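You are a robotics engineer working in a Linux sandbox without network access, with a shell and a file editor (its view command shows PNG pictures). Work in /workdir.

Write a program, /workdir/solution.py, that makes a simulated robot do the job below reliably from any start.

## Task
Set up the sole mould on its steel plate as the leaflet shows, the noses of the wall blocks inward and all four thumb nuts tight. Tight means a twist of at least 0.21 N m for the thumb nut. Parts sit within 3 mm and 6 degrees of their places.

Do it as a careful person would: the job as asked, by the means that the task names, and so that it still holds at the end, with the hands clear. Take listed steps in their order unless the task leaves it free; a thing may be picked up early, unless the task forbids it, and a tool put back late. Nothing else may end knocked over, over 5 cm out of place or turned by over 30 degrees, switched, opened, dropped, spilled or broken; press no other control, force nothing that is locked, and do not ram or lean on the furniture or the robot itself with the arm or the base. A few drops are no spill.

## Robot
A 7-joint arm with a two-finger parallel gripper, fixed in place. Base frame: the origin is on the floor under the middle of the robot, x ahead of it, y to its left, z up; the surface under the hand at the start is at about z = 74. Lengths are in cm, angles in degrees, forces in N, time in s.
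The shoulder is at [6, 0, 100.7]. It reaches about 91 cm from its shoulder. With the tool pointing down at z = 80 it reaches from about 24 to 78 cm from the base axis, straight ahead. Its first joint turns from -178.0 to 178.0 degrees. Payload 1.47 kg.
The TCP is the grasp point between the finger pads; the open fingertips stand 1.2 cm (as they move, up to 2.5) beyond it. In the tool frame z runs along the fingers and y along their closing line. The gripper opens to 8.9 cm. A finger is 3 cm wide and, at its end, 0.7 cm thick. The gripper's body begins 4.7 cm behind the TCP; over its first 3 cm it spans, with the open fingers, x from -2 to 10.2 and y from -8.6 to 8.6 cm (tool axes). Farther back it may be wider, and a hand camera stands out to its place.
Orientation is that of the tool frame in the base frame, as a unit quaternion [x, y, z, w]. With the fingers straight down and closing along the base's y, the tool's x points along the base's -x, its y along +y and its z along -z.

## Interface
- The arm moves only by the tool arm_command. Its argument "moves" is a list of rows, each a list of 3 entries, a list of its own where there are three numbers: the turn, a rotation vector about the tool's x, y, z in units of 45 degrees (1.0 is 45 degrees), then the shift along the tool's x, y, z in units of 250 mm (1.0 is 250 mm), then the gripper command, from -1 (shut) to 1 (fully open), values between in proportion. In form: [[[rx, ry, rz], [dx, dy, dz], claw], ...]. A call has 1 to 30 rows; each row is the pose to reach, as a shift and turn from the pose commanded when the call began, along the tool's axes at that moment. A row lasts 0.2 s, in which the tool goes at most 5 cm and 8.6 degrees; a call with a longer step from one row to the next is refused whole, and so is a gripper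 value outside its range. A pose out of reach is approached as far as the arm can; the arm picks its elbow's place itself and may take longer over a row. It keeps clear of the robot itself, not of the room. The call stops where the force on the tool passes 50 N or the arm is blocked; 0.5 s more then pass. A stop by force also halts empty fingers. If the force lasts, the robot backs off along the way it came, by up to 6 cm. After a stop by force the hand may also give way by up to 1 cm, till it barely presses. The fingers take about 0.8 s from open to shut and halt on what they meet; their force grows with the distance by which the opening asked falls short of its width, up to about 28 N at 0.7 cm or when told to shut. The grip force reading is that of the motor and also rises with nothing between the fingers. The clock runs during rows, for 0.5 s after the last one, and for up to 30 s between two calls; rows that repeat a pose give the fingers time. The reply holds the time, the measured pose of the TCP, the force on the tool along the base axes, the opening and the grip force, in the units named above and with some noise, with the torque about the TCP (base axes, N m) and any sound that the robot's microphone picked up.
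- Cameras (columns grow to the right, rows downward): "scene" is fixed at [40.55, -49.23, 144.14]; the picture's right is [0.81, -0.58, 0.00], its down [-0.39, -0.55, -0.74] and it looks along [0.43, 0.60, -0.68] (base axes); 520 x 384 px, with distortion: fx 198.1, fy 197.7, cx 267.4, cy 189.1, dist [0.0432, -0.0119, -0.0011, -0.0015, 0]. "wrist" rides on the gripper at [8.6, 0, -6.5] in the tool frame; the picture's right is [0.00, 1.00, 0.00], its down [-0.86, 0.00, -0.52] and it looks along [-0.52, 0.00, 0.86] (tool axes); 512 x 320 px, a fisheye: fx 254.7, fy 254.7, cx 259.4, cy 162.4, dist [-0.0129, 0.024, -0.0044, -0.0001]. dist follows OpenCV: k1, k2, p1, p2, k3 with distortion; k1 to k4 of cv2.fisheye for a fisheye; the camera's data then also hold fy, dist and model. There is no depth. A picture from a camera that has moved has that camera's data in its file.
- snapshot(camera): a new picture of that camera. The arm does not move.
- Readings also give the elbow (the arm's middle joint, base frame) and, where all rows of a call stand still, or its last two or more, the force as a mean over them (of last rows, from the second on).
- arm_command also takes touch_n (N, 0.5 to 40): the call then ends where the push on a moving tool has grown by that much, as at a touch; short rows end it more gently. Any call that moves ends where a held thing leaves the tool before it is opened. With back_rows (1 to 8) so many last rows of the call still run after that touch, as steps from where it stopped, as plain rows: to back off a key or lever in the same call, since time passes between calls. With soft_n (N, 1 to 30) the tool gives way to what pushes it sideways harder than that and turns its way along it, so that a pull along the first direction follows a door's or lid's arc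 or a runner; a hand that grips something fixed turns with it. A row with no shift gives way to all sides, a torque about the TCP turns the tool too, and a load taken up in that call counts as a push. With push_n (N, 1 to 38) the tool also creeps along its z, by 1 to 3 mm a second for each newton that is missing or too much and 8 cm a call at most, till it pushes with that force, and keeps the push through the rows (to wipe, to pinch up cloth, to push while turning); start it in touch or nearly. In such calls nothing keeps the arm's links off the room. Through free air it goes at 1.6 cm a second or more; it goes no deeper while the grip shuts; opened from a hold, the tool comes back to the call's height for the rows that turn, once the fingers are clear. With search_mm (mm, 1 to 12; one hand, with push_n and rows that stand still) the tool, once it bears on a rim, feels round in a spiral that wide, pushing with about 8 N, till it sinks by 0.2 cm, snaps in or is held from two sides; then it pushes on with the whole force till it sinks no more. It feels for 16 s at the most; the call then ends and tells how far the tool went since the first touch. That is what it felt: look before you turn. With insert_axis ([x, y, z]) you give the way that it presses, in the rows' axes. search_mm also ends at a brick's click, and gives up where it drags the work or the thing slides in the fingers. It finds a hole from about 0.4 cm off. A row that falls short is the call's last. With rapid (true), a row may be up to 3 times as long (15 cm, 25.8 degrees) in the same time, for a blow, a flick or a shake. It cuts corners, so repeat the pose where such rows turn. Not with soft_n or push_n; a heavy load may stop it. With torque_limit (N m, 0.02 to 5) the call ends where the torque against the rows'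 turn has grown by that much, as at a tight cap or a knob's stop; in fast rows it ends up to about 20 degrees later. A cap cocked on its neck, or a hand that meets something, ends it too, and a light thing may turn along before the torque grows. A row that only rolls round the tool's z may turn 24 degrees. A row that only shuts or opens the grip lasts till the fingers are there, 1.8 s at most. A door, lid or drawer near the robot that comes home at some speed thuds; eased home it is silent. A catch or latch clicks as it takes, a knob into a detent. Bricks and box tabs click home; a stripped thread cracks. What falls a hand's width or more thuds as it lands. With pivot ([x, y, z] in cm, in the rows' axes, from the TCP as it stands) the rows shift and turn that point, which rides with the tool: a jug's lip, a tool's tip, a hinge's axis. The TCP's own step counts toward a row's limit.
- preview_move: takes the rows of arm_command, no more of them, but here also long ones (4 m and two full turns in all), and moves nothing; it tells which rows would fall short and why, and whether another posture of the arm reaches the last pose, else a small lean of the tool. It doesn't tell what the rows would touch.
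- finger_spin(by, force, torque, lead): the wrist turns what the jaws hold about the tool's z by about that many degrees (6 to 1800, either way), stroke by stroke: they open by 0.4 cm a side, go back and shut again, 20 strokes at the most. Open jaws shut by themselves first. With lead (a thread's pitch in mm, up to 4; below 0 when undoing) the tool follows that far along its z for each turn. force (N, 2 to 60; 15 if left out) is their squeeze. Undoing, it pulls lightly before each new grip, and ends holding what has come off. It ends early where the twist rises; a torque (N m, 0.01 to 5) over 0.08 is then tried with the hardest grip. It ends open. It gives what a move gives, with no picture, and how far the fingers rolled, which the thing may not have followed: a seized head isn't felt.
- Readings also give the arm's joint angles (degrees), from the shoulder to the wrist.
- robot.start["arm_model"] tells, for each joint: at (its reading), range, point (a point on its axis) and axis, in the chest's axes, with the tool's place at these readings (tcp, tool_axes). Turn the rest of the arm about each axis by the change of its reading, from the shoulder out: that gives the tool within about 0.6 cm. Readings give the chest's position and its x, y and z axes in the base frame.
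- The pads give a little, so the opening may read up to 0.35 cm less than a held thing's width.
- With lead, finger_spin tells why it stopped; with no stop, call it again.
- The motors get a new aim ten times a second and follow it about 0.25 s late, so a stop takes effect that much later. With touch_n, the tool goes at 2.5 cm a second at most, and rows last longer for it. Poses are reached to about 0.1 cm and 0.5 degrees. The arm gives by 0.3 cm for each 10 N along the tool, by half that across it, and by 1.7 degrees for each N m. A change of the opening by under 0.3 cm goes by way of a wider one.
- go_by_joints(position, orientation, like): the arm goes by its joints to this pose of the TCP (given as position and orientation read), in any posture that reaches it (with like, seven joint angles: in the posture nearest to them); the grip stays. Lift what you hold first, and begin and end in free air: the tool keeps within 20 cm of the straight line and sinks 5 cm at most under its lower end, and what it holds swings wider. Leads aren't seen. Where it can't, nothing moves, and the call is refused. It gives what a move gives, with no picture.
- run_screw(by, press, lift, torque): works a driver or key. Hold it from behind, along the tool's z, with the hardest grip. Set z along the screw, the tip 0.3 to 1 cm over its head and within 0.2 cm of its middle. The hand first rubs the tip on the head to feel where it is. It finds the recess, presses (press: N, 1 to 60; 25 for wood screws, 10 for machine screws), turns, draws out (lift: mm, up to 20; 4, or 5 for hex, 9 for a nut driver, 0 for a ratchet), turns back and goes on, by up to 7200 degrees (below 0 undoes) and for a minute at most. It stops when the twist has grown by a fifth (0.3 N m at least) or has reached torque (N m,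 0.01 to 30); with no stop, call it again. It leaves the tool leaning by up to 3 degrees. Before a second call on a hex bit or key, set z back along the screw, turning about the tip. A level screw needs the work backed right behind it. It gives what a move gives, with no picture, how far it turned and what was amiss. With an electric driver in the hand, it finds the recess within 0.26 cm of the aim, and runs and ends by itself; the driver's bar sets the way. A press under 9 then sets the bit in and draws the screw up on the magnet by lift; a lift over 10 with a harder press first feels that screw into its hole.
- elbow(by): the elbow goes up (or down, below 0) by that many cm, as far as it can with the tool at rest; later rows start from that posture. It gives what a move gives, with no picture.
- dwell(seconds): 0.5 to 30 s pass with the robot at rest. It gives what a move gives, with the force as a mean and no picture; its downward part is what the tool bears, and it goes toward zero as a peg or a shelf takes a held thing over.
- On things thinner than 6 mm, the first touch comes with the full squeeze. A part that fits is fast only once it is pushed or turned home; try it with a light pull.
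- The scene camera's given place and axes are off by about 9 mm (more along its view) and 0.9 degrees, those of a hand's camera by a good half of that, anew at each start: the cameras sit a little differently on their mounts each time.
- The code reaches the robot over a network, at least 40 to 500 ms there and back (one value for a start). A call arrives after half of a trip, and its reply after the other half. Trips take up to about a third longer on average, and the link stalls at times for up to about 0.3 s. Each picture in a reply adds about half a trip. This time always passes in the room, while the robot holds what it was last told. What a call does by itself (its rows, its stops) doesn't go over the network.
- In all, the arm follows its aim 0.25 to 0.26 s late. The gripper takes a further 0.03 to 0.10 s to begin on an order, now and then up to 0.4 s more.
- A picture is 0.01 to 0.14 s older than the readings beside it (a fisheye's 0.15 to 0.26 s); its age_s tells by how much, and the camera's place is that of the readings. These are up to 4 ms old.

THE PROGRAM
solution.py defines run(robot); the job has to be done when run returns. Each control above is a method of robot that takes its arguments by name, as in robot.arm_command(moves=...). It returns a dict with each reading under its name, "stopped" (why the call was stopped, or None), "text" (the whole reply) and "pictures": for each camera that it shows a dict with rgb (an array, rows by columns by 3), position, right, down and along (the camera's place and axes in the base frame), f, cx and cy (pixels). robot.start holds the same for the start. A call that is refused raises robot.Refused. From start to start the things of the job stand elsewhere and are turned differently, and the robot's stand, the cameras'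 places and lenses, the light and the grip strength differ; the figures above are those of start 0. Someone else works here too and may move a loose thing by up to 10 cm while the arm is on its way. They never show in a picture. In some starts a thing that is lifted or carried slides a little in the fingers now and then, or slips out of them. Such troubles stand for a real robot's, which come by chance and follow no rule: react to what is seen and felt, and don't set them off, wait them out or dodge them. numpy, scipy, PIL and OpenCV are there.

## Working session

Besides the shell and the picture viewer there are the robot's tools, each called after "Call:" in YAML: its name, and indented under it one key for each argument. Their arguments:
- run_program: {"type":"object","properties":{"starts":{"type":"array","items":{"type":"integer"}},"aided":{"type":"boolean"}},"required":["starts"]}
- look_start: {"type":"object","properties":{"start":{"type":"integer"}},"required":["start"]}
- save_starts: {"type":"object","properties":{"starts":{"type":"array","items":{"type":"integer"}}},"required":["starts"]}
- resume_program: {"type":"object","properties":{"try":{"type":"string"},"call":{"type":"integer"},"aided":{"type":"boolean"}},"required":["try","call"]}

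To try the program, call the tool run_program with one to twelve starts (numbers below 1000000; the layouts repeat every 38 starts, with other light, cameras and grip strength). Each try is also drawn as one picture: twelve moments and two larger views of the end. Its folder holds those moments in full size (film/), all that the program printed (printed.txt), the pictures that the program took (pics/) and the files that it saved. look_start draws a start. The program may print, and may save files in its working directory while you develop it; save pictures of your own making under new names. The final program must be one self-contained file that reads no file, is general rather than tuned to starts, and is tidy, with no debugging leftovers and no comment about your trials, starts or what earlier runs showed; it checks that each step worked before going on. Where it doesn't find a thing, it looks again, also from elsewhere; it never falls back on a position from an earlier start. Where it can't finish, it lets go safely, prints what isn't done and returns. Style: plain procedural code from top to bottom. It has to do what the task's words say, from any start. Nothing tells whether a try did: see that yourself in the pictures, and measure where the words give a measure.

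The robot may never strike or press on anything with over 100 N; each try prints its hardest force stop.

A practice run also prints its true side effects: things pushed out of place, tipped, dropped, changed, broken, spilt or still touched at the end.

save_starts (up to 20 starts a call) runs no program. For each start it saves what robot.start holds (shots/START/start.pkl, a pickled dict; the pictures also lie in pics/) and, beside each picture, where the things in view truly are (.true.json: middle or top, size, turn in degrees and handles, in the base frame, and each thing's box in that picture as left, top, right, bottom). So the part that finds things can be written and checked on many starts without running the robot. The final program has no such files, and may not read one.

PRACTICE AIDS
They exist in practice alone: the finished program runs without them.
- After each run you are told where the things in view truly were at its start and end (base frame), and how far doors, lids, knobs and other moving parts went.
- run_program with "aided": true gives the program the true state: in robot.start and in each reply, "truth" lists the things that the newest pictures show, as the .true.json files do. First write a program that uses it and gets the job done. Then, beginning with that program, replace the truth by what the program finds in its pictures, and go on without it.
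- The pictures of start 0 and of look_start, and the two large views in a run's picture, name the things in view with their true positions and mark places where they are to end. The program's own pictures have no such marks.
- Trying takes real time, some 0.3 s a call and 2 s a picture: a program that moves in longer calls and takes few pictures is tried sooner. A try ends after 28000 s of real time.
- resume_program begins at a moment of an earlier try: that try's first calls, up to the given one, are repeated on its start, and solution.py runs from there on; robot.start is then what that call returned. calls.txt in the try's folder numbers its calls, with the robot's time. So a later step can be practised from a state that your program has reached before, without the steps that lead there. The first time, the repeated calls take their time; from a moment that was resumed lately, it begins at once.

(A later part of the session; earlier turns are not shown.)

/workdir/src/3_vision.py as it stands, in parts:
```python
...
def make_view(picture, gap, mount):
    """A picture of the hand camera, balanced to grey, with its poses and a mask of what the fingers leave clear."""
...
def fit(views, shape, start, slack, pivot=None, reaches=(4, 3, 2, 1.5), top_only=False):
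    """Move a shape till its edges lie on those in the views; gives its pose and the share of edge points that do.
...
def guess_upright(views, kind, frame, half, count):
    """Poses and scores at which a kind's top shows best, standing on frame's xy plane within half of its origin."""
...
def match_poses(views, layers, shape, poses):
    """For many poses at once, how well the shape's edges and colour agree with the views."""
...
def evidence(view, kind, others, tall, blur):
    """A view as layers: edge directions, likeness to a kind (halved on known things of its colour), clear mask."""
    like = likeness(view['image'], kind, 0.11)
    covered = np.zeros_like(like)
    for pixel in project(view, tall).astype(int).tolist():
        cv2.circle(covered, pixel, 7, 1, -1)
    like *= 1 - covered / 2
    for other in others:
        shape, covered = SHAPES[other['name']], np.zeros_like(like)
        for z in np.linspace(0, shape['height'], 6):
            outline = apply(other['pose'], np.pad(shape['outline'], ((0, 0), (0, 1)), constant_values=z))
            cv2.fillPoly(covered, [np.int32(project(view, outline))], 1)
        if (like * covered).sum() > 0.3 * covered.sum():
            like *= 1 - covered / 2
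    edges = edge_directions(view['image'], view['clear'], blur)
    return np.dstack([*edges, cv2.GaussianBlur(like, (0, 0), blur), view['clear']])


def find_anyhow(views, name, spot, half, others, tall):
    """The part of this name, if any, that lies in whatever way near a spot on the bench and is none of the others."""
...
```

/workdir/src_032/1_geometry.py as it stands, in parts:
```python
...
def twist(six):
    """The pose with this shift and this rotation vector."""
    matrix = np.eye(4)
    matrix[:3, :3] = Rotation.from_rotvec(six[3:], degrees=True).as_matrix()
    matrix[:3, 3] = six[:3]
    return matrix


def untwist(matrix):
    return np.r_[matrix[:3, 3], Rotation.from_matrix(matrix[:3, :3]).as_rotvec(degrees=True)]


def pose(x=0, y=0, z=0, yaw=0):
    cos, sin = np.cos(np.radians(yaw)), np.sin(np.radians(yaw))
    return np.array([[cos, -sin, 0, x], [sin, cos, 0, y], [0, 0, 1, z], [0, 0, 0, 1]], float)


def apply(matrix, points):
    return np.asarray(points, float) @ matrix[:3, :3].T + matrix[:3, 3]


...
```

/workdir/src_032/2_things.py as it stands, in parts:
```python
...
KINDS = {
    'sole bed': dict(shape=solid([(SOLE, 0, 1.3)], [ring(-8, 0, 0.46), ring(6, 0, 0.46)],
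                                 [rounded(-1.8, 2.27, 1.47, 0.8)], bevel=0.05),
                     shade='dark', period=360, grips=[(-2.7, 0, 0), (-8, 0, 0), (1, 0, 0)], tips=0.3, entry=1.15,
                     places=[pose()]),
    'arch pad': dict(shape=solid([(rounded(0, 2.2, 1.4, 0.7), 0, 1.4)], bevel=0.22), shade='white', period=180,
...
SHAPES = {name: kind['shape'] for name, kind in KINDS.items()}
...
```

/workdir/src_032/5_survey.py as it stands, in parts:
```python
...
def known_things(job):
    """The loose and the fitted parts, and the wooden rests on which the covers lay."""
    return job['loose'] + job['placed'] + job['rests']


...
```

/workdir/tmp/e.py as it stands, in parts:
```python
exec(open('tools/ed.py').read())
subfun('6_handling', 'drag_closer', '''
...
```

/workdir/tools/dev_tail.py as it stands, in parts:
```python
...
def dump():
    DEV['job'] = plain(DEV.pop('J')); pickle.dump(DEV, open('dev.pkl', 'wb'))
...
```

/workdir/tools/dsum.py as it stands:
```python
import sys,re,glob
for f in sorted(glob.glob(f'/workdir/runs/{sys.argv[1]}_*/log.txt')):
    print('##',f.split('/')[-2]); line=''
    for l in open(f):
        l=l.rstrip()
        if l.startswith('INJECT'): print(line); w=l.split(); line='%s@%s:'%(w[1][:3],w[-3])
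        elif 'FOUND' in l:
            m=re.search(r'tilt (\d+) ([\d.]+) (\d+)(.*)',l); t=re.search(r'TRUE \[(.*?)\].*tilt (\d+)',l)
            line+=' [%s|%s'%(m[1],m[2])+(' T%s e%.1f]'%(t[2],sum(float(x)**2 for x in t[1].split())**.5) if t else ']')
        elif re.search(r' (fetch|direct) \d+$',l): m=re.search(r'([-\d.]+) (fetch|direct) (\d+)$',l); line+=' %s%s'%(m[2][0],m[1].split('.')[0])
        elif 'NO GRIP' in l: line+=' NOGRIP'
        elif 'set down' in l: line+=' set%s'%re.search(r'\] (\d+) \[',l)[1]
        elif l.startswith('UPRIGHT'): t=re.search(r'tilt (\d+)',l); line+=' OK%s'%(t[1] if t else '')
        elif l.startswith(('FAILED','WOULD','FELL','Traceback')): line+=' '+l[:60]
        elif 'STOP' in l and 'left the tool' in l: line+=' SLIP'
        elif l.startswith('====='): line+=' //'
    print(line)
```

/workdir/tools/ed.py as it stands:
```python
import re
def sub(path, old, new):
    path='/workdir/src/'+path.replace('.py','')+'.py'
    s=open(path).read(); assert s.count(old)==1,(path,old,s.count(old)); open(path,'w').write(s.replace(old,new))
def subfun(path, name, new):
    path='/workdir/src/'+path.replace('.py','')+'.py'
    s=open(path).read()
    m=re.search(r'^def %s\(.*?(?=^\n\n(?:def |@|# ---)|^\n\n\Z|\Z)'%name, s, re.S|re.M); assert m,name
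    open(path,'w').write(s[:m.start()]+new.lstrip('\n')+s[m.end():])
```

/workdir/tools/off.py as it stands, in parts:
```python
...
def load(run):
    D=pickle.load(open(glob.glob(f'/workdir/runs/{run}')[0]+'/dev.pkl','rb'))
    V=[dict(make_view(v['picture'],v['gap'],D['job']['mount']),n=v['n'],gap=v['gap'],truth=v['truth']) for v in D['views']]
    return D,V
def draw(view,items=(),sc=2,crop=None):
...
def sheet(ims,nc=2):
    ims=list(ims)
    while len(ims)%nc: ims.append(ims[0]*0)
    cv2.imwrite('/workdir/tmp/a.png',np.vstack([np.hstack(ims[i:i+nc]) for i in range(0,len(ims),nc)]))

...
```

```bash
cd /workdir; python3 tools/dsum.py 036 | cut -c1-330
```

```text
## 036_start21
 // d0 OK0
sol@55: [13|0.88 T13 e0.0] f14 set0 d0 OK0
sol@104: [25|0.83 T25 e0.1] f16 set0 d0 OK0
sol@155: [12|0.86 T12 e0.1] f15 set0 d1 OK0
sol@202: [8|0.87 T7 e0.0] f13 set0 d0 OK0 set0 // d0 OK0
sol@273: [12|0.85 T13 e0.1] f23 set0 d1 OK0
sol@324: [16|0.88 T16 e0.0] f12 set0 d0 OK0
sol@375: [48|0.83 T48 e0.1] f26 SLIP [34|0.87 T34 e0.1] f17 set0 d0 OK0
sol@446: [14|0.87 T14 e0.0] f13 set0 d0 OK0 set0 // d0 OK0
sol@513: [25|0.85 T26 e0.1] f18 set0 d1 OK0
sol@562: [32|0.75 T32 e0.1] f40 NOGRIP [31|0.8 T32 e0.1] f47 NOGRIP [32|0.78 T32 e0.1] f56 NOGRIP [26|0.65 T32 e0.2] f56 NOGRIP [0|0.78 T0 e0.1] d28 OK0
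sol@690: [0|0.86 T1 e0.0] d0 OK1
sol@718: [31|0.81 T32 e0.1] f28 SLIP [50|0.84 T50 e0.1] WOULD SEARCH sole bed WOULD SEARCH sole bed FAILED the sole bed cannot be gripped where it lies 759
## 036_start23
 d0 // d0 OK0
hee@76: [37|0.7 T37 e0.1] f16 set0 d0 OK0
hee@123: [11|0.78 T11 e0.0] f12 set0 d0 OK0
hee@176: [2|0.73 T0 e0.1] f12 set0 d0 OK0 set0 // d0 OK0
arc@248: [1|0.92 T0 e0.1] d2 OK0
arc@282: [23|0.94 T24 e0.2] f15 set0 d0 OK0
arc@333: [83|0.6 T90 e0.1] f32 set30 [0|0.88 T0 e0.0] d0 OK0 set0 // d5 OK0
toe@419: [36|0.72 T36 e0.1] f12 set0 d0 OK0
toe@467: [30|0.74 T150 e0.1] f23 NOGRIP [14|0.71 T165 e0.1] f28 set0 d0 OK180
toe@551: [12|0.69 T167 e0.2] f13 SLIP [12|0.69 T167 e0.2] f13 set0 d0 OK180 set0 // d0 OK180
toe@663: [22|0.6 T157 e0.2] f15 set0 d0 OK180
toe@712: [47|0.72 T133 e0.3] f15 set0 d0 OK180
toe@766: [22|0.67 T156 e0.2] f20 set0 d0 OK180 set0 // d0 OK180
toe@830: [17|0.65 T163 e0.2] f14 set0 d0 OK180
toe@887: [50|0.68 T130 e0.2] f16 set0 d0 OK180
toe@937: [21|0.68 T158 e0.1] f14 set0 d0 OK180 set0 // d0 OK180
toe@1003: [14|0.54 T166 e0.1] f12 set0 d0 OK180
toe@1053: [38|0.68 T141 e0.2] f19 set0 d0 OK180
toe@1099: [0|0.7 T180 e0.1]
## 036_start25
 d0 d0 // d4 OK0
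toe@102: [2|0.79 T1 e0.0] f13 set0 d1 OK0
toe@160: [4|0.72 T2 e0.1] f12 set0 d1 OK0
toe@212: [3|0.75 T4 e0.0] f14 set0 d1 OK0 set0 // d0 OK0
toe@282: [26|0.75 T25 e0.1] f15 set0 d0 OK0
toe@332: [4|0.77 T2 e0.1] f12 set0 d1 OK0
toe@386: [49|0.68 T49 e0.2] f17 set0 d0 OK0 set0 // d0 OK0
toe@454: [32|0.77 T31 e0.1] f13 set0 d0 OK0
toe@503: [25|0.74 T25 e0.0] f16 set0 d1 OK0
toe@552: [12|0.79 T13 e0.1] f13 set0 d1 OK0 set0 // d1 OK0
toe@627: [23|0.69 T24 e0.0] f15 set0 d1 OK0
toe@676: [30|0.74 T30 e0.1] f13 set0 d1 OK0
toe@723: [25|0.76 T24 e0.1] f13 set0 d1 OK0 set0 // f15 set0 d0 OK0
hee@817: [1|0.82 T2 e0.1] f12 set0 d0 OK0
hee@870: [24|0.68 T25 e0.1] f16 set0 d0 OK0
hee@913: [24|0.74 T22 e0.1] f16 set0 d0 [0|0.79 T0 e0.1] f14 set0 d0 OK0 set0 // d0 OK0
hee@1028: [89|0.54 T90 e0.2] f26 set24 [0|0.73 T0 e0.0] d1 OK0
hee@1091: [1|0.79 T0 e0.1]
## 036_start26
 // d0 OK0
sol@56: [15|0.89 T15 e0.0] f12 set0 d0 [0|0.91 T0 e0.0] d0 OK0
sol@125: [9|0.92 T10 e0.2] f12 set0 d0 OK0
sol@174: [19|0.83 T19 e0.1] f14 set0 d0 OK0
sol@228: [25|0.84 T25 e0.1] f15 set0 d0 OK0 set0 // d0 OK0
sol@295: [0|0.9 T0 e0.1] d0 OK0
sol@324: [41|0.87 T41 e0.0] f29 set0 d0 OK0
sol@373: [4|0.88 T3 e0.2] f12 set0 d0 OK0
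sol@421: [3|0.85 T3 e0.1] f12 set0 d0 OK0 set0 // d0 OK0 SLIP [18|0.83 T18 e0.1] f18 SLIP [0|0.88 T0 e0.0] d0 OK0
sol@540: [60|0.81 T59 e0.1] WOULD SEARCH sole bed WOULD SEARCH sole bed FAILED the sole bed cannot be gripped where it lies 555
## 036_start28
 d0 d0 d9 f16 set0 d0 d0 d0 d0 d0 d0 d0 // d0 OK0
slo@294: [0|0.93 T0 e0.1] d0 OK0
slo@320: [0|0.9 T0 e0.1] d0 OK0
slo@346: [0|0.95 T0 e0.0] d2 OK0
slo@371: [0|0.88 T0 e0.1] d0 OK0 set0 // d0 OK0
slo@423: [75|0.52 T44 e9.2] WOULD SEARCH slotted cover WOULD SEARCH slotted cover FAILED the slotted cover cannot be gripped where it lies 438 // d0 OK0
slo@453: [0|0.79 T180 e0.1] d9 NOGRIP [0|0.78 T180 e0.1] d17 OK180
slo@513: [4|0.89 T176 e0.1] f12 set0 d0 OK180
slo@559: [0|0.94 T180 e0.1] d1 OK180
slo@588: [0|0.89 T180 e0.1] d0 OK180 set0 // d0 OK180
slo@636: [2|0.79 T0 e0.1] f14 NOGRIP [2|0.76 T0 e0.1] f21 NOGRIP [2|0.76 T0 e0.1] f31 NOGRIP [1|0.75 T0 e0.1] f38 NOGRIP [2|0.75 T0 e0.1] f41 NOGRIP [1|0.74 T0 e0.1] f49 NOGRIP [1|0.74 T0 e0.1] f52 NOGRIP [2|0.74 T0 e0.1] f60 NOGRIP [1|0.76 T0 e0.1] f63 NOGRIP [1|0.81 T0 e0.1] f66 NOGRIP [1|0.84 T0 e0.1] f14 set0 d0 OK16
slo@898: [0|0.93 T0 e0.1]
```

```bash
cd /workdir; ls -la runs/036_*/dev.pkl; cat > tmp/v1.py <<'E'
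exec(open('/workdir/tools/off.py').read())
ims=[]
for run,ns in (('036_start21',[759]),('036_start26',[555]),('036_start28',[438,651]),('036_start21',[577])):
    D=pickle.load(open(f'/workdir/runs/{run}/dev.pkl','rb'))
    for n in ns:
        vs=[v for v in D['views'] if v['n']<=n][-3:]
        for v in vs:
            view=dict(make_view(v['picture'],v['gap'],D['job']['mount']),n=v['n'])
            ims.append(draw(view,sc=1))
    del D
sheet(ims,3)
E
python3 tmp/v1.py; sed -n '/INJECT slotted cover 423/,/FAILED/p' runs/036_start28/log.txt | cut -c1-250
```

```text
-rw-r--r-- 1 agent agent 109267834 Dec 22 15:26 runs/036_start21/dev.pkl
-rw-r--r-- 1 agent agent 145786987 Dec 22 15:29 runs/036_start23/dev.pkl
-rw-r--r-- 1 agent agent 142101052 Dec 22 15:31 runs/036_start25/dev.pkl
-rw-r--r-- 1 agent agent  78788474 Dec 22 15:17 runs/036_start26/dev.pkl
-rw-r--r-- 1 agent agent 133553607 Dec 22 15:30 runs/036_start28/dev.pkl
INJECT slotted cover 423 real 722
The slotted cover slipped out of the fingers; looking for it.
   SLIPPED [13.9  6.   9.7] 423 None
   FIND slotted cover [([55.6, -13.2, 75.0], 0.46, 0.28), ([66.1, -0.4, 75.0], 0.44, 0.38), ([54.4, -17.1, 75.0], 0.41, 0.28), ([65.7, -4.1, 75.0], 0.41, 0.3), ([55.5, -12.7, 74.0], 0.48, 0.49), ([54.1, -17.3, 74.0], 0.45, 0.51), ([66.5, 0.6, 74.0], 
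   FIND slotted cover [([55.4, -13.6, 75.0], 0.47, 0.28), ([66.1, -0.6, 75.0], 0.44, 0.35), ([65.7, -4.4, 75.0], 0.41, 0.29), ([60.7, -14.0, 75.0], 0.39, 0.18), ([55.5, -12.7, 74.0], 0.5, 0.33), ([66.5, 0.7, 74.0], 0.43, 0.34), ([66.1, -3.3, 74.0], 0
   FIND slotted cover [([66.1, -0.5, 75.0], 0.45, 0.32), ([65.7, -4.4, 75.0], 0.4, 0.26), ([60.8, -13.0, 75.0], 0.39, 0.18), ([55.0, -15.8, 75.0], 0.38, 0.34), ([66.5, -0.0, 74.0], 0.43, 0.3), ([66.1, -3.4, 74.0], 0.41, 0.24), ([60.7, -13.6, 74.0], 0
   ANYHOW slotted cover [ 60.5 -10.   76.7  67.5  63.8  70.7] tilt 85 0.56 0.46 7
   FIND slotted cover [([60.8, -9.8, 75.0], 0.41, 0.25), ([59.9, -13.0, 75.0], 0.41, 0.33), ([60.8, -10.9, 74.0], 0.41, 0.3), ([61.3, -7.8, 74.0], 0.4, 0.18)]
   FIND slotted cover [([61.6, -12.7, 75.0], 0.37, 0.21), ([61.5, -13.3, 74.0], 0.37, 0.18)]
   untwine [ 16.  21. -35. 104.  14.  60.  97.] [-14.  21.   0. 104.   0.  58. 106.] [-13.  18.  -1. 104.   0.  58. 106.] 437
   FIND slotted cover [([62.4, -7.2, 75.0], 0.35, 0.18)]
   ANYHOW slotted cover [ 60.5 -13.2  72.3 -58.9  58.9 -79.6] tilt 75 0.56 0.52 10
   FOUND slotted cover [ 60.9 -13.2  72.4] tilt 75 0.52 438 TRUE [ 2.6 -8.2 -3.4] yaw -15 tilt 44
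WOULD SEARCH slotted cover
WOULD SEARCH slotted cover
FAILED the slotted cover cannot be gripped where it lies 438
```

View /workdir/tmp/a.png

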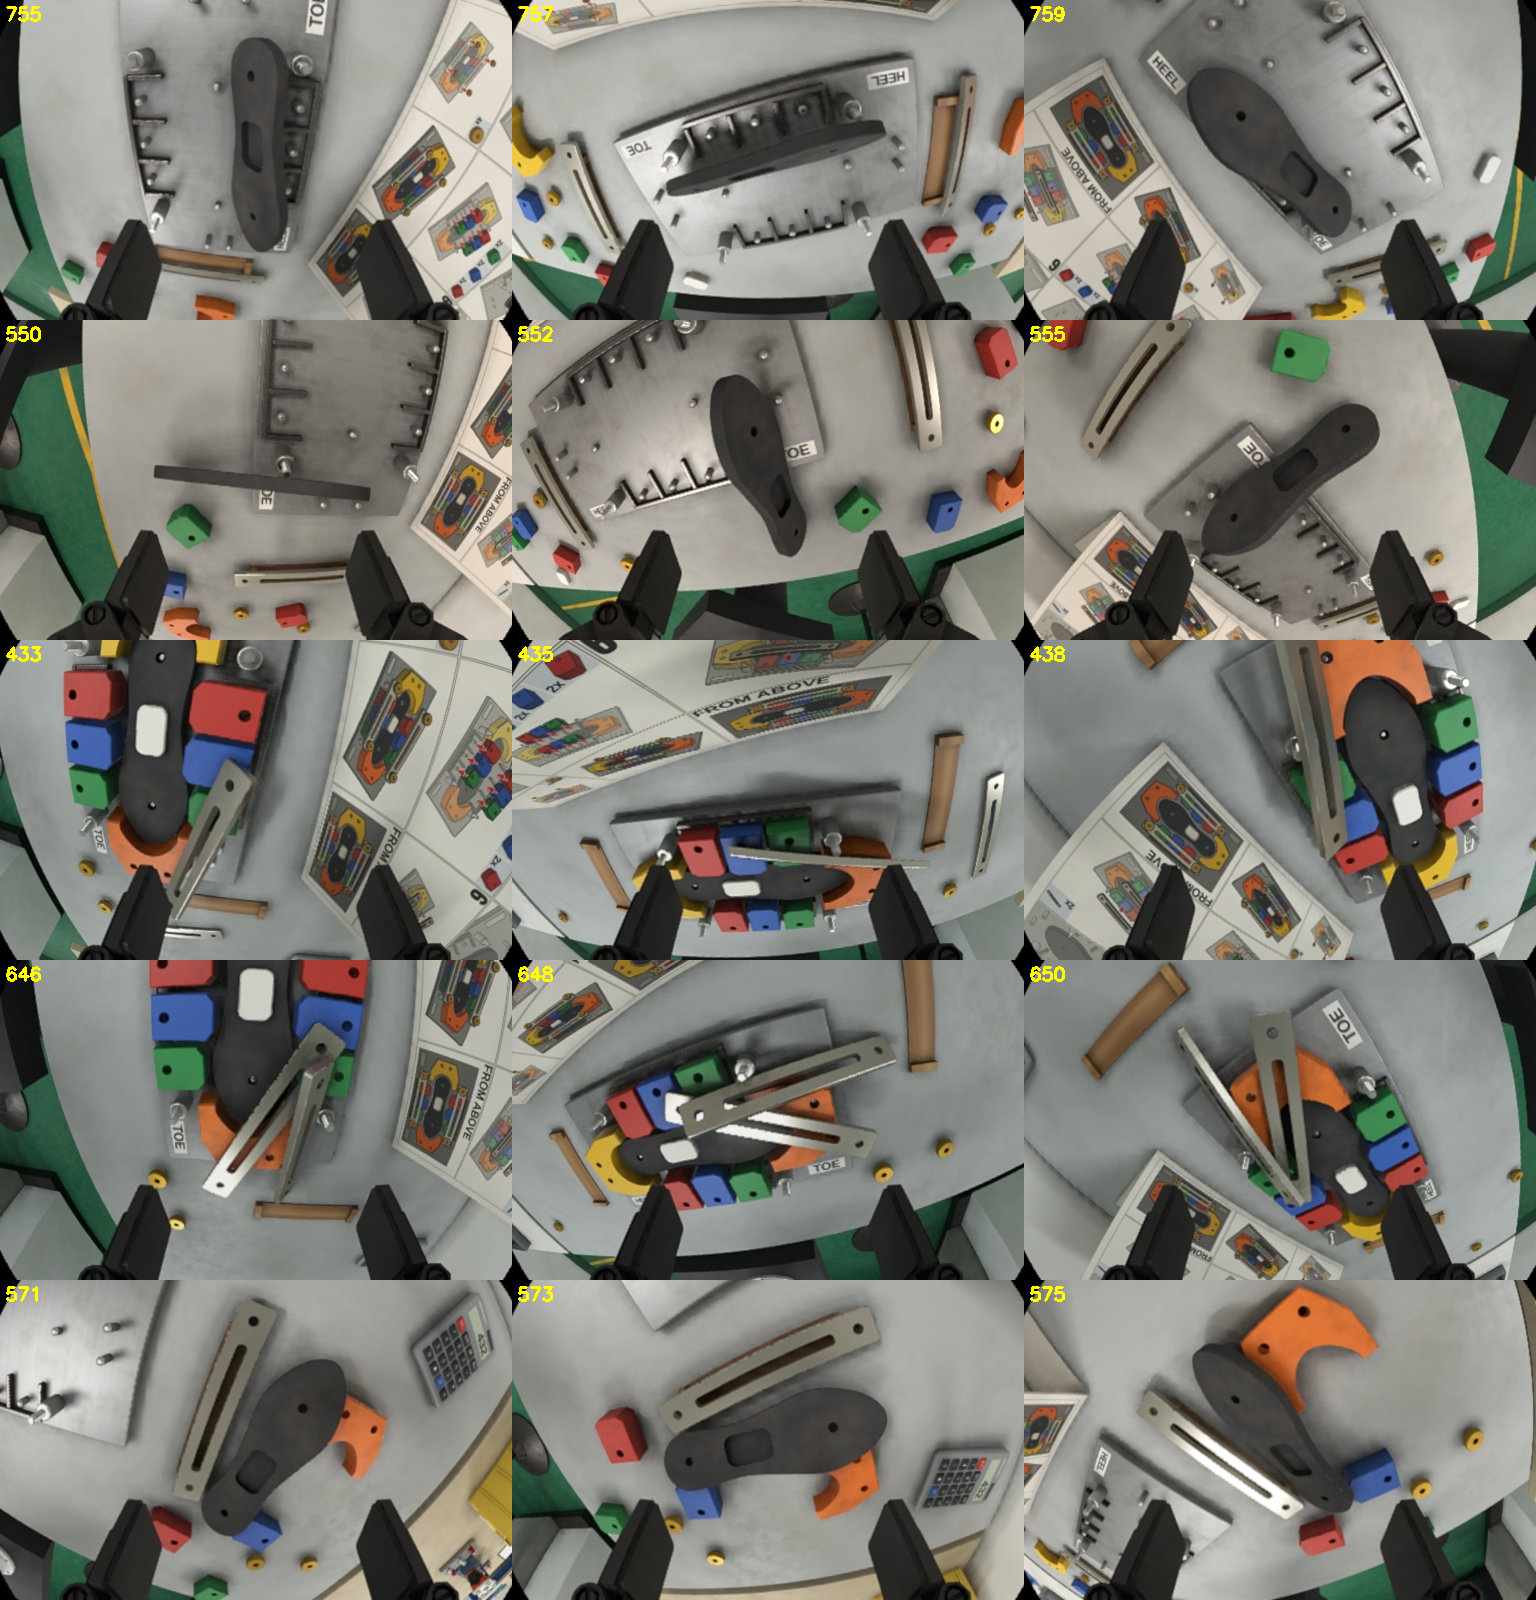

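```bash
cd /workdir; cat > tmp/ex.py <<'E'
# extract compact cases from the drop runs: for each FOUND event the far and near views, job state and truth
exec(open('/workdir/tools/off.py').read())
import re
cases=[]
for run in sorted(glob.glob('/workdir/runs/036_*')):
    D=pickle.load(open(run+'/dev.pkl','rb'))
    for l in open(run+'/log.txt'):
        m=re.search(r'FOUND ([a-z ]+) \[(.*?)\] tilt (\d+) ([\d.]+) (\d+)',l)
        if m:
            n=int(m[5]); vs=[v for v in D['views'] if v['n']<=n][-6:]
            cp=max(k for k in D['points'] if k<=n)
            cases.append(dict(run=run[-11:],n=n,name=m[1],mid=np.array(m[2].split(),float),tilt=int(m[3]),views=vs,job=D['points'][cp],line=l.strip()))
    if '23' in run[-3:]:
        vs=[v for v in D['views'] if 395<v['n']<419 or 525<v['n']<551]
        print([(v['n'],v['gap']) for v in vs])
        pickle.dump(vs,open('/workdir/tmp/padviews.pkl','wb'))
    del D
for name in set(c['name'] for c in cases): pickle.dump([c for c in cases if c['name']==name],open('/workdir/tmp/cases_%s.pkl'%name.split()[0],'wb'))
vs=pickle.load(open('/workdir/tmp/padviews.pkl','rb'))
sheet([draw(dict(make_view(v['picture'],v['gap'],v['mount']),n=v['n']),sc=1.5) for v in [v for v in vs if v['n']<419][-2:]+vs[-2:]],2)
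E
python3 tmp/ex.py; ls -la tmp/cases*
```

```text
[(397, 2.79), (401, 2.79), (409, 6.59), (411, 6.59), (416, 4.76), (528, 4.76), (534, 4.76), (543, 6.43), (545, 6.43), (548, 4.68)]
-rw-r--r-- 1 agent agent 25677605 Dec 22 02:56 tmp/cases.pkl
-rw-r--r-- 1 agent agent 12043313 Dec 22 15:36 tmp/cases_arch.pkl
-rw-r--r-- 1 agent agent 30106724 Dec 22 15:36 tmp/cases_heel.pkl
-rw-r--r-- 1 agent agent 65824963 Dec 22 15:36 tmp/cases_slotted.pkl
-rw-r--r-- 1 agent agent 90225369 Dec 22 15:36 tmp/cases_sole.pkl
-rw-r--r-- 1 agent agent 78470448 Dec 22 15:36 tmp/cases_toe.pkl
```

View /workdir/tmp/a.png

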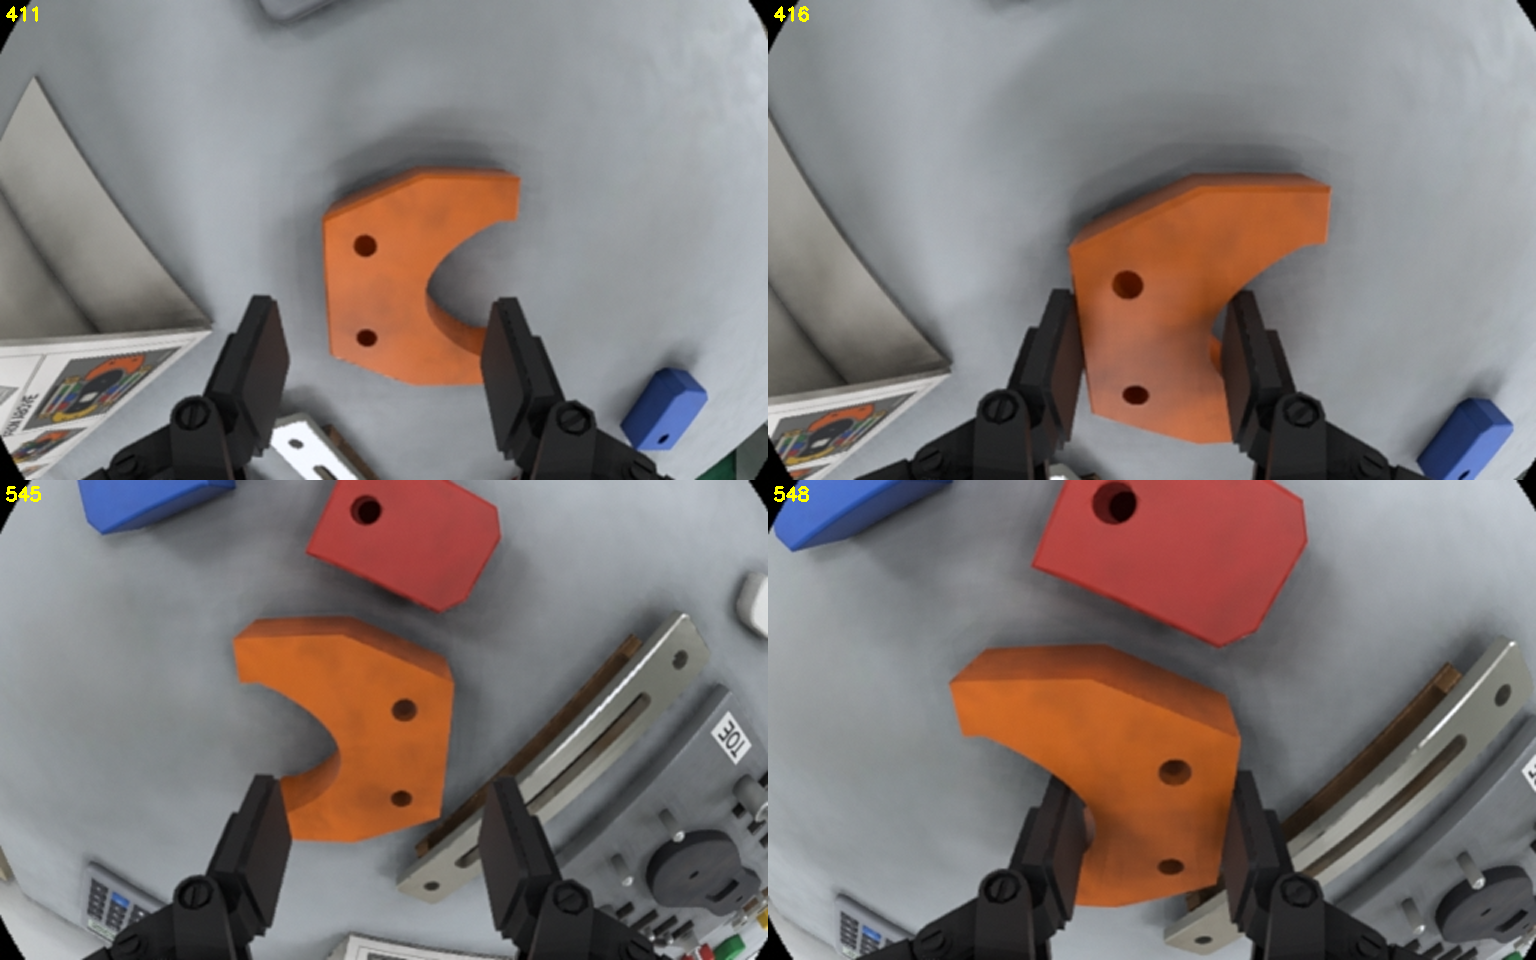

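```bash
cd /workdir; ls -la runs/*/dev.pkl | awk '{print $5,$9}' | tr '\n' ' '; echo; grep -l 'tilt 180' runs/*/log.txt; grep -h 'FOUND.*tilt 180' runs/*/log.txt | awk '{print $2,$3}' | sort | uniq -c
cat > tmp/v2.py <<'E'
exec(open('/workdir/tools/off.py').read())
C=pickle.load(open('/workdir/tmp/cases.pkl','rb')); print(type(C),len(C)); c=C[0]
print(c.keys() if isinstance(c,dict) else [type(x) for x in c])
vs=pickle.load(open('/workdir/tmp/padviews.pkl','rb'))
ims=[]
for n,(x,y) in ((411,(243,164)),(416,(240,190)),(545,(270,153)),(548,(271,195))):
    v=[v for v in vs if v['n']==n][0]
    ims.append(cv2.resize(v['picture']['rgb'][y-30:y+30,x-50:x+50,::-1],None,fx=7,fy=7,interpolation=cv2.INTER_CUBIC))
sheet(ims,2)
E
python3 tmp/v2.py
```

```text
7417210 runs/008_start12/dev.pkl 7417694 runs/008_start16/dev.pkl 10877989 runs/008_start2/dev.pkl 7417210 runs/008_start5/dev.pkl 30993963 runs/009_start12/dev.pkl 65250 runs/010_start12/dev.pkl 22894635 runs/011_start12/dev.pkl 18423955 runs/012_start2/dev.pkl 16962588 runs/012_start5/dev.pkl 2990002 runs/013_start2/dev.pkl 26182579 runs/014_start12/dev.pkl 26202039 runs/014_start5/dev.pkl 39632711 runs/017_start45/dev.pkl 11128701 runs/018_start49/dev.pkl 16476080 runs/019_start48/dev.pkl 14110788 runs/025_start119/dev.pkl 18663316 runs/026_start195/dev.pkl 28581432 runs/027_start233/dev.pkl 25546352 runs/027_start90/dev.pkl 28447294 runs/028_start33/dev.pkl 25971854 runs/028_start36/dev.pkl 114069 runs/029_start33/dev.pkl 13519359 runs/030_start33/dev.pkl 13510894 runs/030_start36/dev.pkl 13034078 runs/031_start12/dev.pkl 13024934 runs/031_start2/dev.pkl 11030711 runs/031_start33/dev.pkl 61319513 runs/032_start40/dev.pkl 49613599 runs/032_start45/dev.pkl 58600000 runs/032_start51/dev.pkl 56336494 runs/032_start71/dev.pkl 56881441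 runs/032_start74/dev.pkl 11593606 runs/035_start26/dev.pkl 109267834 runs/036_start21/dev.pkl 145786987 runs/036_start23/dev.pkl 142101052 runs/036_start25/dev.pkl 78788474 runs/036_start26/dev.pkl 133553607 runs/036_start28/dev.pkl 
runs/015_start5/log.txt
runs/016_start12/log.txt
runs/017_start41/log.txt
runs/017_start49/log.txt
runs/020_start39/log.txt
runs/020_start42/log.txt
runs/020_start46/log.txt
runs/020_start51/log.txt
runs/021_start44/log.txt
runs/021_start53/log.txt
runs/021_start55/log.txt
runs/022_start77/log.txt
runs/022_start79/log.txt
runs/022_start81/log.txt
runs/025_start5/log.txt
runs/036_start23/log.txt
runs/036_start28/log.txt
      8 arch pad
      2 blue wall
     11 green wall
      2 red wall
      4 slotted cover
     16 thumb nut
      1 toe pad
<class 'list'> 9
[<class 'str'>, <class 'int'>, <class 'str'>, <class 'list'>, <class 'dict'>]
```

View /workdir/tmp/a.png

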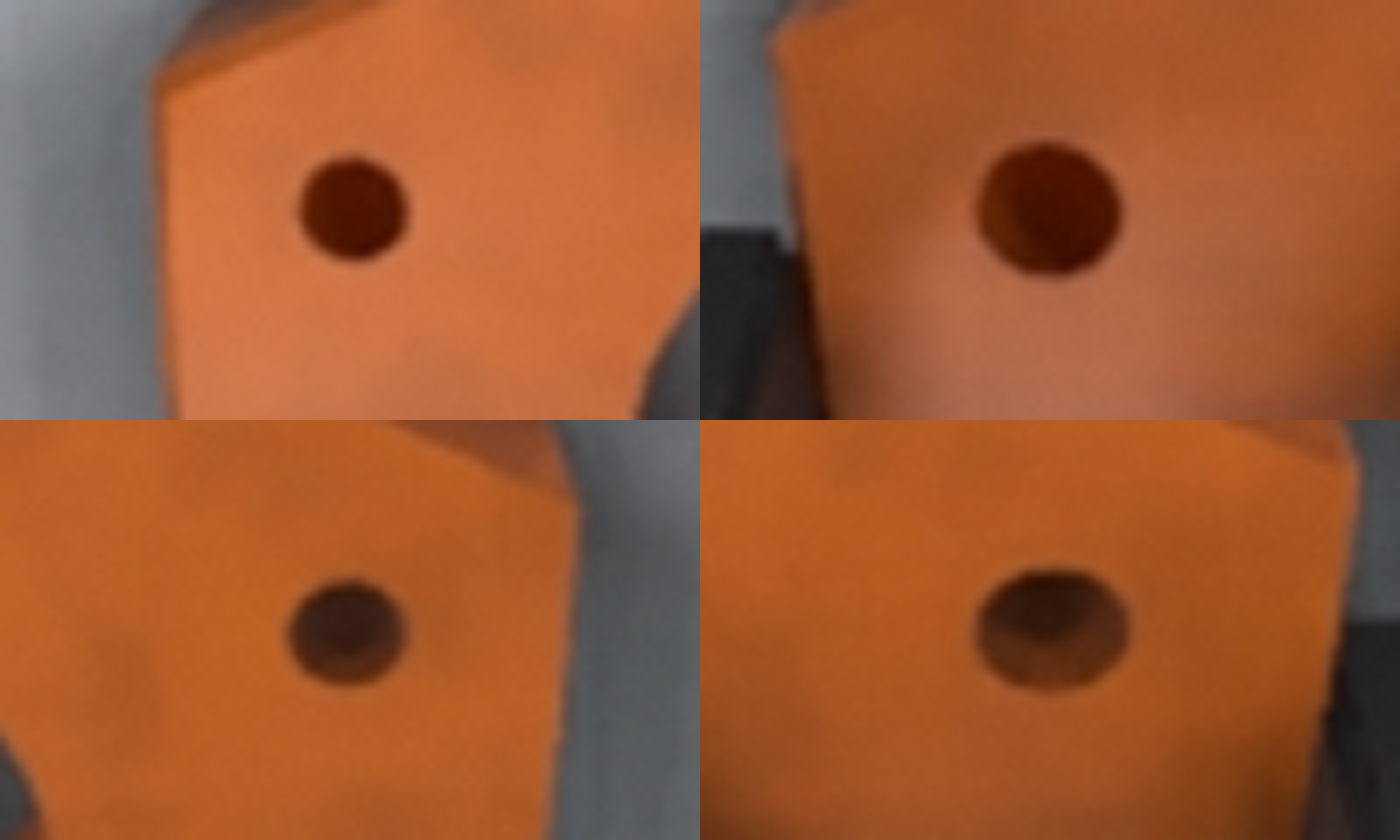

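```bash
cd /workdir; cat > tmp/c1.py <<'E'
exec(open('/workdir/tools/off.py').read())
C=pickle.load(open('/workdir/tmp/cases_slotted.pkl','rb'))
c=[c for c in C if c['n']==438][0]; job=c['job']
V=[dict(make_view(v['picture'],v['gap'],job['mount']),n=v['n']) for v in c['views']]
print([v['n'] for v in V],[t for t in c['views'][-1]['truth'] if 'cover' in t['name']])
job['loose']=[p for p in job['loose'] if p['name']!='slotted cover']
spot=apply(job['plate'],[13.9,6,-1.4]); print(spot)
for k in range(6):
    t=time.time(); f=find_anyhow(V[:3],'slotted cover',spot,(16,16),known_things(job),job['tall']); print(time.time()-t)
t=[t for t in c['views'][-1]['truth'] if 'cover' in t['name'] and t.get('tilt',0)>20][0]
sh=SHAPES['slotted cover']
fine=[evidence(v,KINDS['slotted cover'],known_things(job),job['tall'],1.2) for v in V]
best=None
for s in (1,-1):
    P=pose(*t['centre'],t['yaw'])@twist([0,0,0,s*44,0,0])@pose(z=-.4)
    P,sup=fit(V[:3],sh,P,[.5,.5,.5,10,10,10]); print(s,untwist(P).round(1),sup,match_poses(V[:3],fine[:3],sh,P[None]),match_poses(V[3:],fine[3:],sh,P[None]),fit(V[3:],sh,P,[.5,.5,.5,10,10,10])[1])
    if best is None or sup>best[1]: best=P,sup
for v in V[:3]:
    for z in (0,1.6,3.2,4.8):
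        print(v['n'],z,[(untwist(inv(pose(*t['centre'],t['yaw']))@g)[[0,1,5]].round().tolist(),round(float(s),2)) for g,s in guess_upright([v],KINDS['slotted cover'],pose(*spot)@pose(z=z),(16,16),6)])
sheet([draw(v,[(sh,best[0])],sc=1) for v in V[:3]]+[cv2.cvtColor(np.uint8(255*l[...,2]),cv2.COLOR_GRAY2BGR) for l in fine[:3]],3)
E
python3 tmp/c1.py
```

```text
[427, 429, 431, 433, 435, 438] [{'name': 'slotted cover', 'centre': [55.4, -15.2, 79.6], 'size': [20.8, 3.2, 0.8], 'yaw': -108.0, 'tilt': 44, 'foot_top_z': [78.2, 81.0]}, {'name': 'slotted cover', 'centre': [49.1, -40.9, 74.4], 'size': [20.8, 3.2, 0.8], 'yaw': 13.0, 'tilt': 0, 'foot_top_z': [74.0, 74.8]}]
[ 55.81521134 -20.08553628  73.99684452]
   ANYHOW slotted cover [ 60.6 -11.3  75.8  74.4  58.6  78.5] tilt 85 0.53 0.51 8
6.849273204803467
   ANYHOW slotted cover [ 60.5 -10.1  76.9  68.7  62.8  72.1] tilt 85 0.53 0.52 7
6.70396089553833
   ANYHOW slotted cover [ 50.3 -35.9  76.4  43.7   6.3   6.6] tilt 44 0.49 0.51 2
6.942837476730347
   ANYHOW slotted cover [  50.5  -36.1   77.3 -132.6  -15.6    3.4] tilt 47 0.52 0.45 6
7.061278581619263
   ANYHOW slotted cover [ 61.4 -12.7  74.2 -72.4 -71.9  65.3] tilt 86 0.54 0.47 13
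7.3269736766815186
   ANYHOW slotted cover [ 50.9 -37.4  76.8  37.4   0.9  34. ] tilt 37 0.5 0.48 0
7.985237121582031
1 [  55.6  -15.3   79.3   29.2  -40.3 -101.9] 0.8802117802779617 [0.43035085] [0.5127158] 0.9484777517564403
-1 [ 55.1 -15.3  79.7 -32.7  47.7 -99.2] 0.5221122112211221 [0.29264012] [0.19990964] 0.44883158742949236
427 0 [([-2.0, -0.0, -177.0], 0.48), ([2.0, -1.0, 180.0], 0.44), ([-3.0, 5.0, -173.0], 0.4), ([-14.0, 7.0, -170.0], 0.39), ([-9.0, 9.0, -160.0], 0.38), ([-7.0, 4.0, -173.0], 0.36)]
427 1.6 [([-1.0, -0.0, 180.0], 0.45), ([21.0, 4.0, 132.0], 0.41), ([-13.0, 6.0, -170.0], 0.41), ([2.0, -0.0, 180.0], 0.4), ([-4.0, 4.0, -173.0], 0.39), ([-9.0, 4.0, -163.0], 0.37)]
427 3.2 [([21.0, 2.0, 132.0], 0.51), ([20.0, 5.0, 122.0], 0.43), ([-13.0, 6.0, -170.0], 0.42), ([-1.0, -0.0, -177.0], 0.41), ([-5.0, 4.0, -173.0], 0.39), ([-9.0, 4.0, -163.0], 0.38)]
427 4.8 [([21.0, 3.0, 122.0], 0.57), ([22.0, -0.0, 115.0], 0.52), ([-13.0, 5.0, -170.0], 0.43), ([-0.0, 1.0, 180.0], 0.41), ([-10.0, 5.0, -163.0], 0.41), ([18.0, 6.0, 122.0], 0.39)]
429 0 [([-6.0, -1.0, 180.0], 0.52), ([-1.0, -0.0, 180.0], 0.51), ([-7.0, 9.0, -156.0], 0.47), ([-11.0, 8.0, -156.0], 0.45), ([-4.0, 11.0, -156.0], 0.4), ([-3.0, 3.0, -166.0], 0.39)]
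429 1.6 [([-1.0, -0.0, 180.0], 0.5), ([-4.0, -0.0, 180.0], 0.45), ([-7.0, 9.0, -156.0], 0.44), ([-9.0, 2.0, -173.0], 0.42), ([-10.0, 7.0, -156.0], 0.41), ([-2.0, 3.0, -166.0], 0.4)]
429 3.2 [([-1.0, 1.0, 180.0], 0.47), ([-7.0, 2.0, -173.0], 0.41), ([-6.0, 8.0, -156.0], 0.4), ([3.0, 1.0, 180.0], 0.4), ([-9.0, 6.0, -156.0], 0.39), ([-3.0, 4.0, -173.0], 0.39)]
429 4.8 [([0.0, 1.0, 180.0], 0.45), ([-7.0, 2.0, -173.0], 0.42), ([-10.0, 3.0, -156.0], 0.41), ([-3.0, 2.0, 180.0], 0.4), ([-6.0, 5.0, -156.0], 0.39), ([0.0, 5.0, -170.0], 0.37)]
431 0 [([6.0, -0.0, 180.0], 0.53), ([1.0, -0.0, -177.0], 0.51), ([10.0, -0.0, 176.0], 0.45), ([-3.0, 5.0, -177.0], 0.4), ([-7.0, 5.0, -163.0], 0.37), ([-5.0, 11.0, -156.0], 0.37)]
431 1.6 [([1.0, -0.0, 180.0], 0.52), ([5.0, -0.0, 180.0], 0.5), ([22.0, 1.0, 122.0], 0.48), ([8.0, 0.0, 176.0], 0.39), ([-5.0, 4.0, -177.0], 0.39), ([20.0, 4.0, 135.0], 0.35)]
431 3.2 [([0.0, -0.0, 180.0], 0.47), ([4.0, -0.0, 180.0], 0.44), ([20.0, -0.0, 118.0], 0.42), ([-4.0, 5.0, -170.0], 0.38), ([17.0, 3.0, 135.0], 0.37), ([-6.0, 9.0, -146.0], 0.33)]
431 4.8 [([0.0, -0.0, 180.0], 0.44), ([17.0, -0.0, 122.0], 0.37), ([4.0, -0.0, 180.0], 0.37), ([-6.0, 5.0, -166.0], 0.37), ([15.0, 3.0, 132.0], 0.34), ([-6.0, 9.0, -146.0], 0.32)]
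```

View /workdir/tmp/a.png

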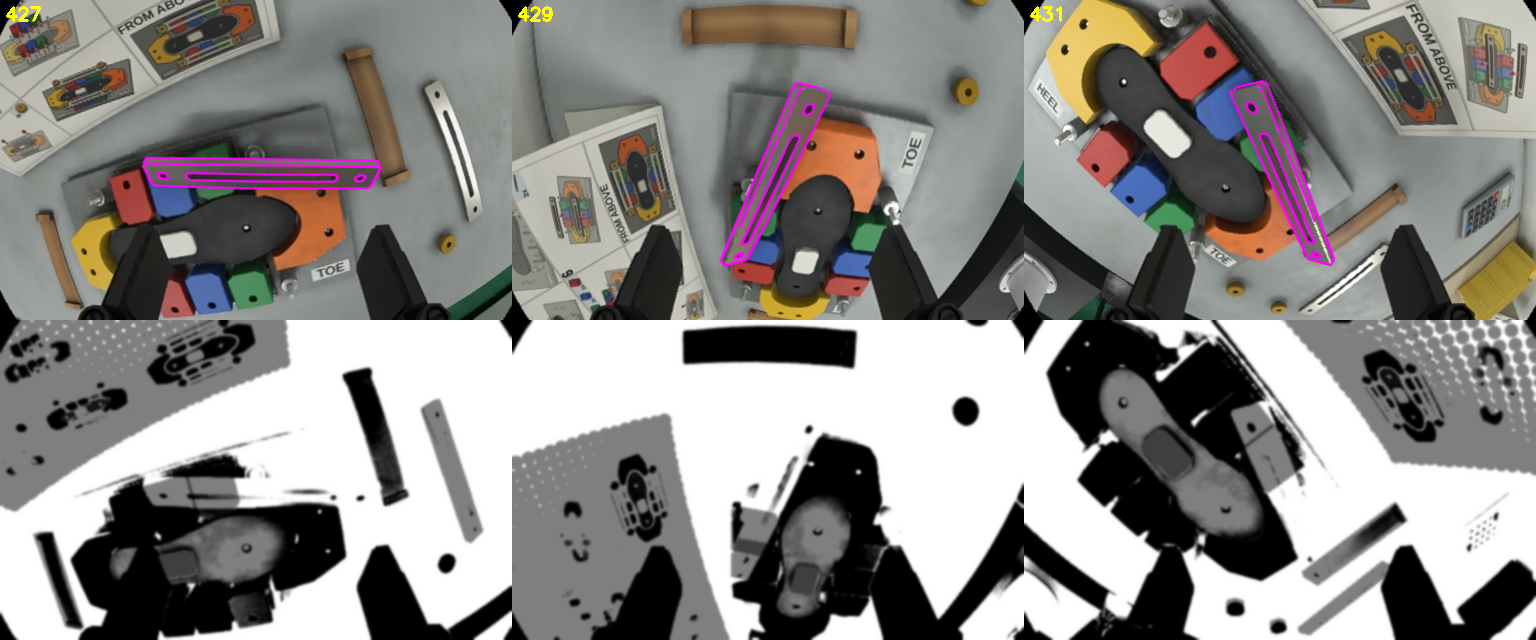

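```bash
cd /workdir; python3 - <<'E'
exec(open('tools/ed.py').read())
sub('3_vision', """        if (like * covered).sum() > 0.3 * covered.sum():
""", """        unlike = 'shade' in kind and 'hue' in KINDS.get(other['name'], {})
        if (like * covered).sum() > 0.3 * covered.sum() and not unlike:
""")
E
sed -i '/^for v in V\[:3\]:/,$d' tmp/c1.py; python3 tmp/c1.py
```

```text
[427, 429, 431, 433, 435, 438] [{'name': 'slotted cover', 'centre': [55.4, -15.2, 79.6], 'size': [20.8, 3.2, 0.8], 'yaw': -108.0, 'tilt': 44, 'foot_top_z': [78.2, 81.0]}, {'name': 'slotted cover', 'centre': [49.1, -40.9, 74.4], 'size': [20.8, 3.2, 0.8], 'yaw': 13.0, 'tilt': 0, 'foot_top_z': [74.0, 74.8]}]
[ 55.81521134 -20.08553628  73.99684452]
   ANYHOW slotted cover [ 61.5  -7.3  76.6 -90.4 -56.9  80.9] tilt 86 0.55 0.46 13
7.2421324253082275
   ANYHOW slotted cover [  50.5  -37.9   76.5    0.2   46.3 -138. ] tilt 35 0.52 0.52 3
7.550169229507446
   ANYHOW slotted cover [ 50.6 -37.9  76.4  36.5   0.2  34.6] tilt 36 0.5 0.5 1
7.3831422328948975
   ANYHOW slotted cover [ 47.9 -35.9  77.7  53.    5.4  18.3] tilt 53 0.5 0.59 2
7.402369499206543
   ANYHOW slotted cover [  50.8  -37.5   76.7   -1.4   49.  -138.4] tilt 37 0.51 0.48 3
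7.076655864715576
   ANYHOW slotted cover [ 60.5 -11.6  76.7  70.1  62.1  73.5] tilt 85 0.56 0.42 9
7.107419013977051
1 [  55.6  -15.3   79.3   29.2  -40.3 -101.9] 0.8802117802779617 [0.58977229] [0.61692682] 0.9484777517564403
-1 [ 55.1 -15.3  79.7 -32.7  47.7 -99.2] 0.5221122112211221 [0.38222478] [0.2549991] 0.44883158742949236
```

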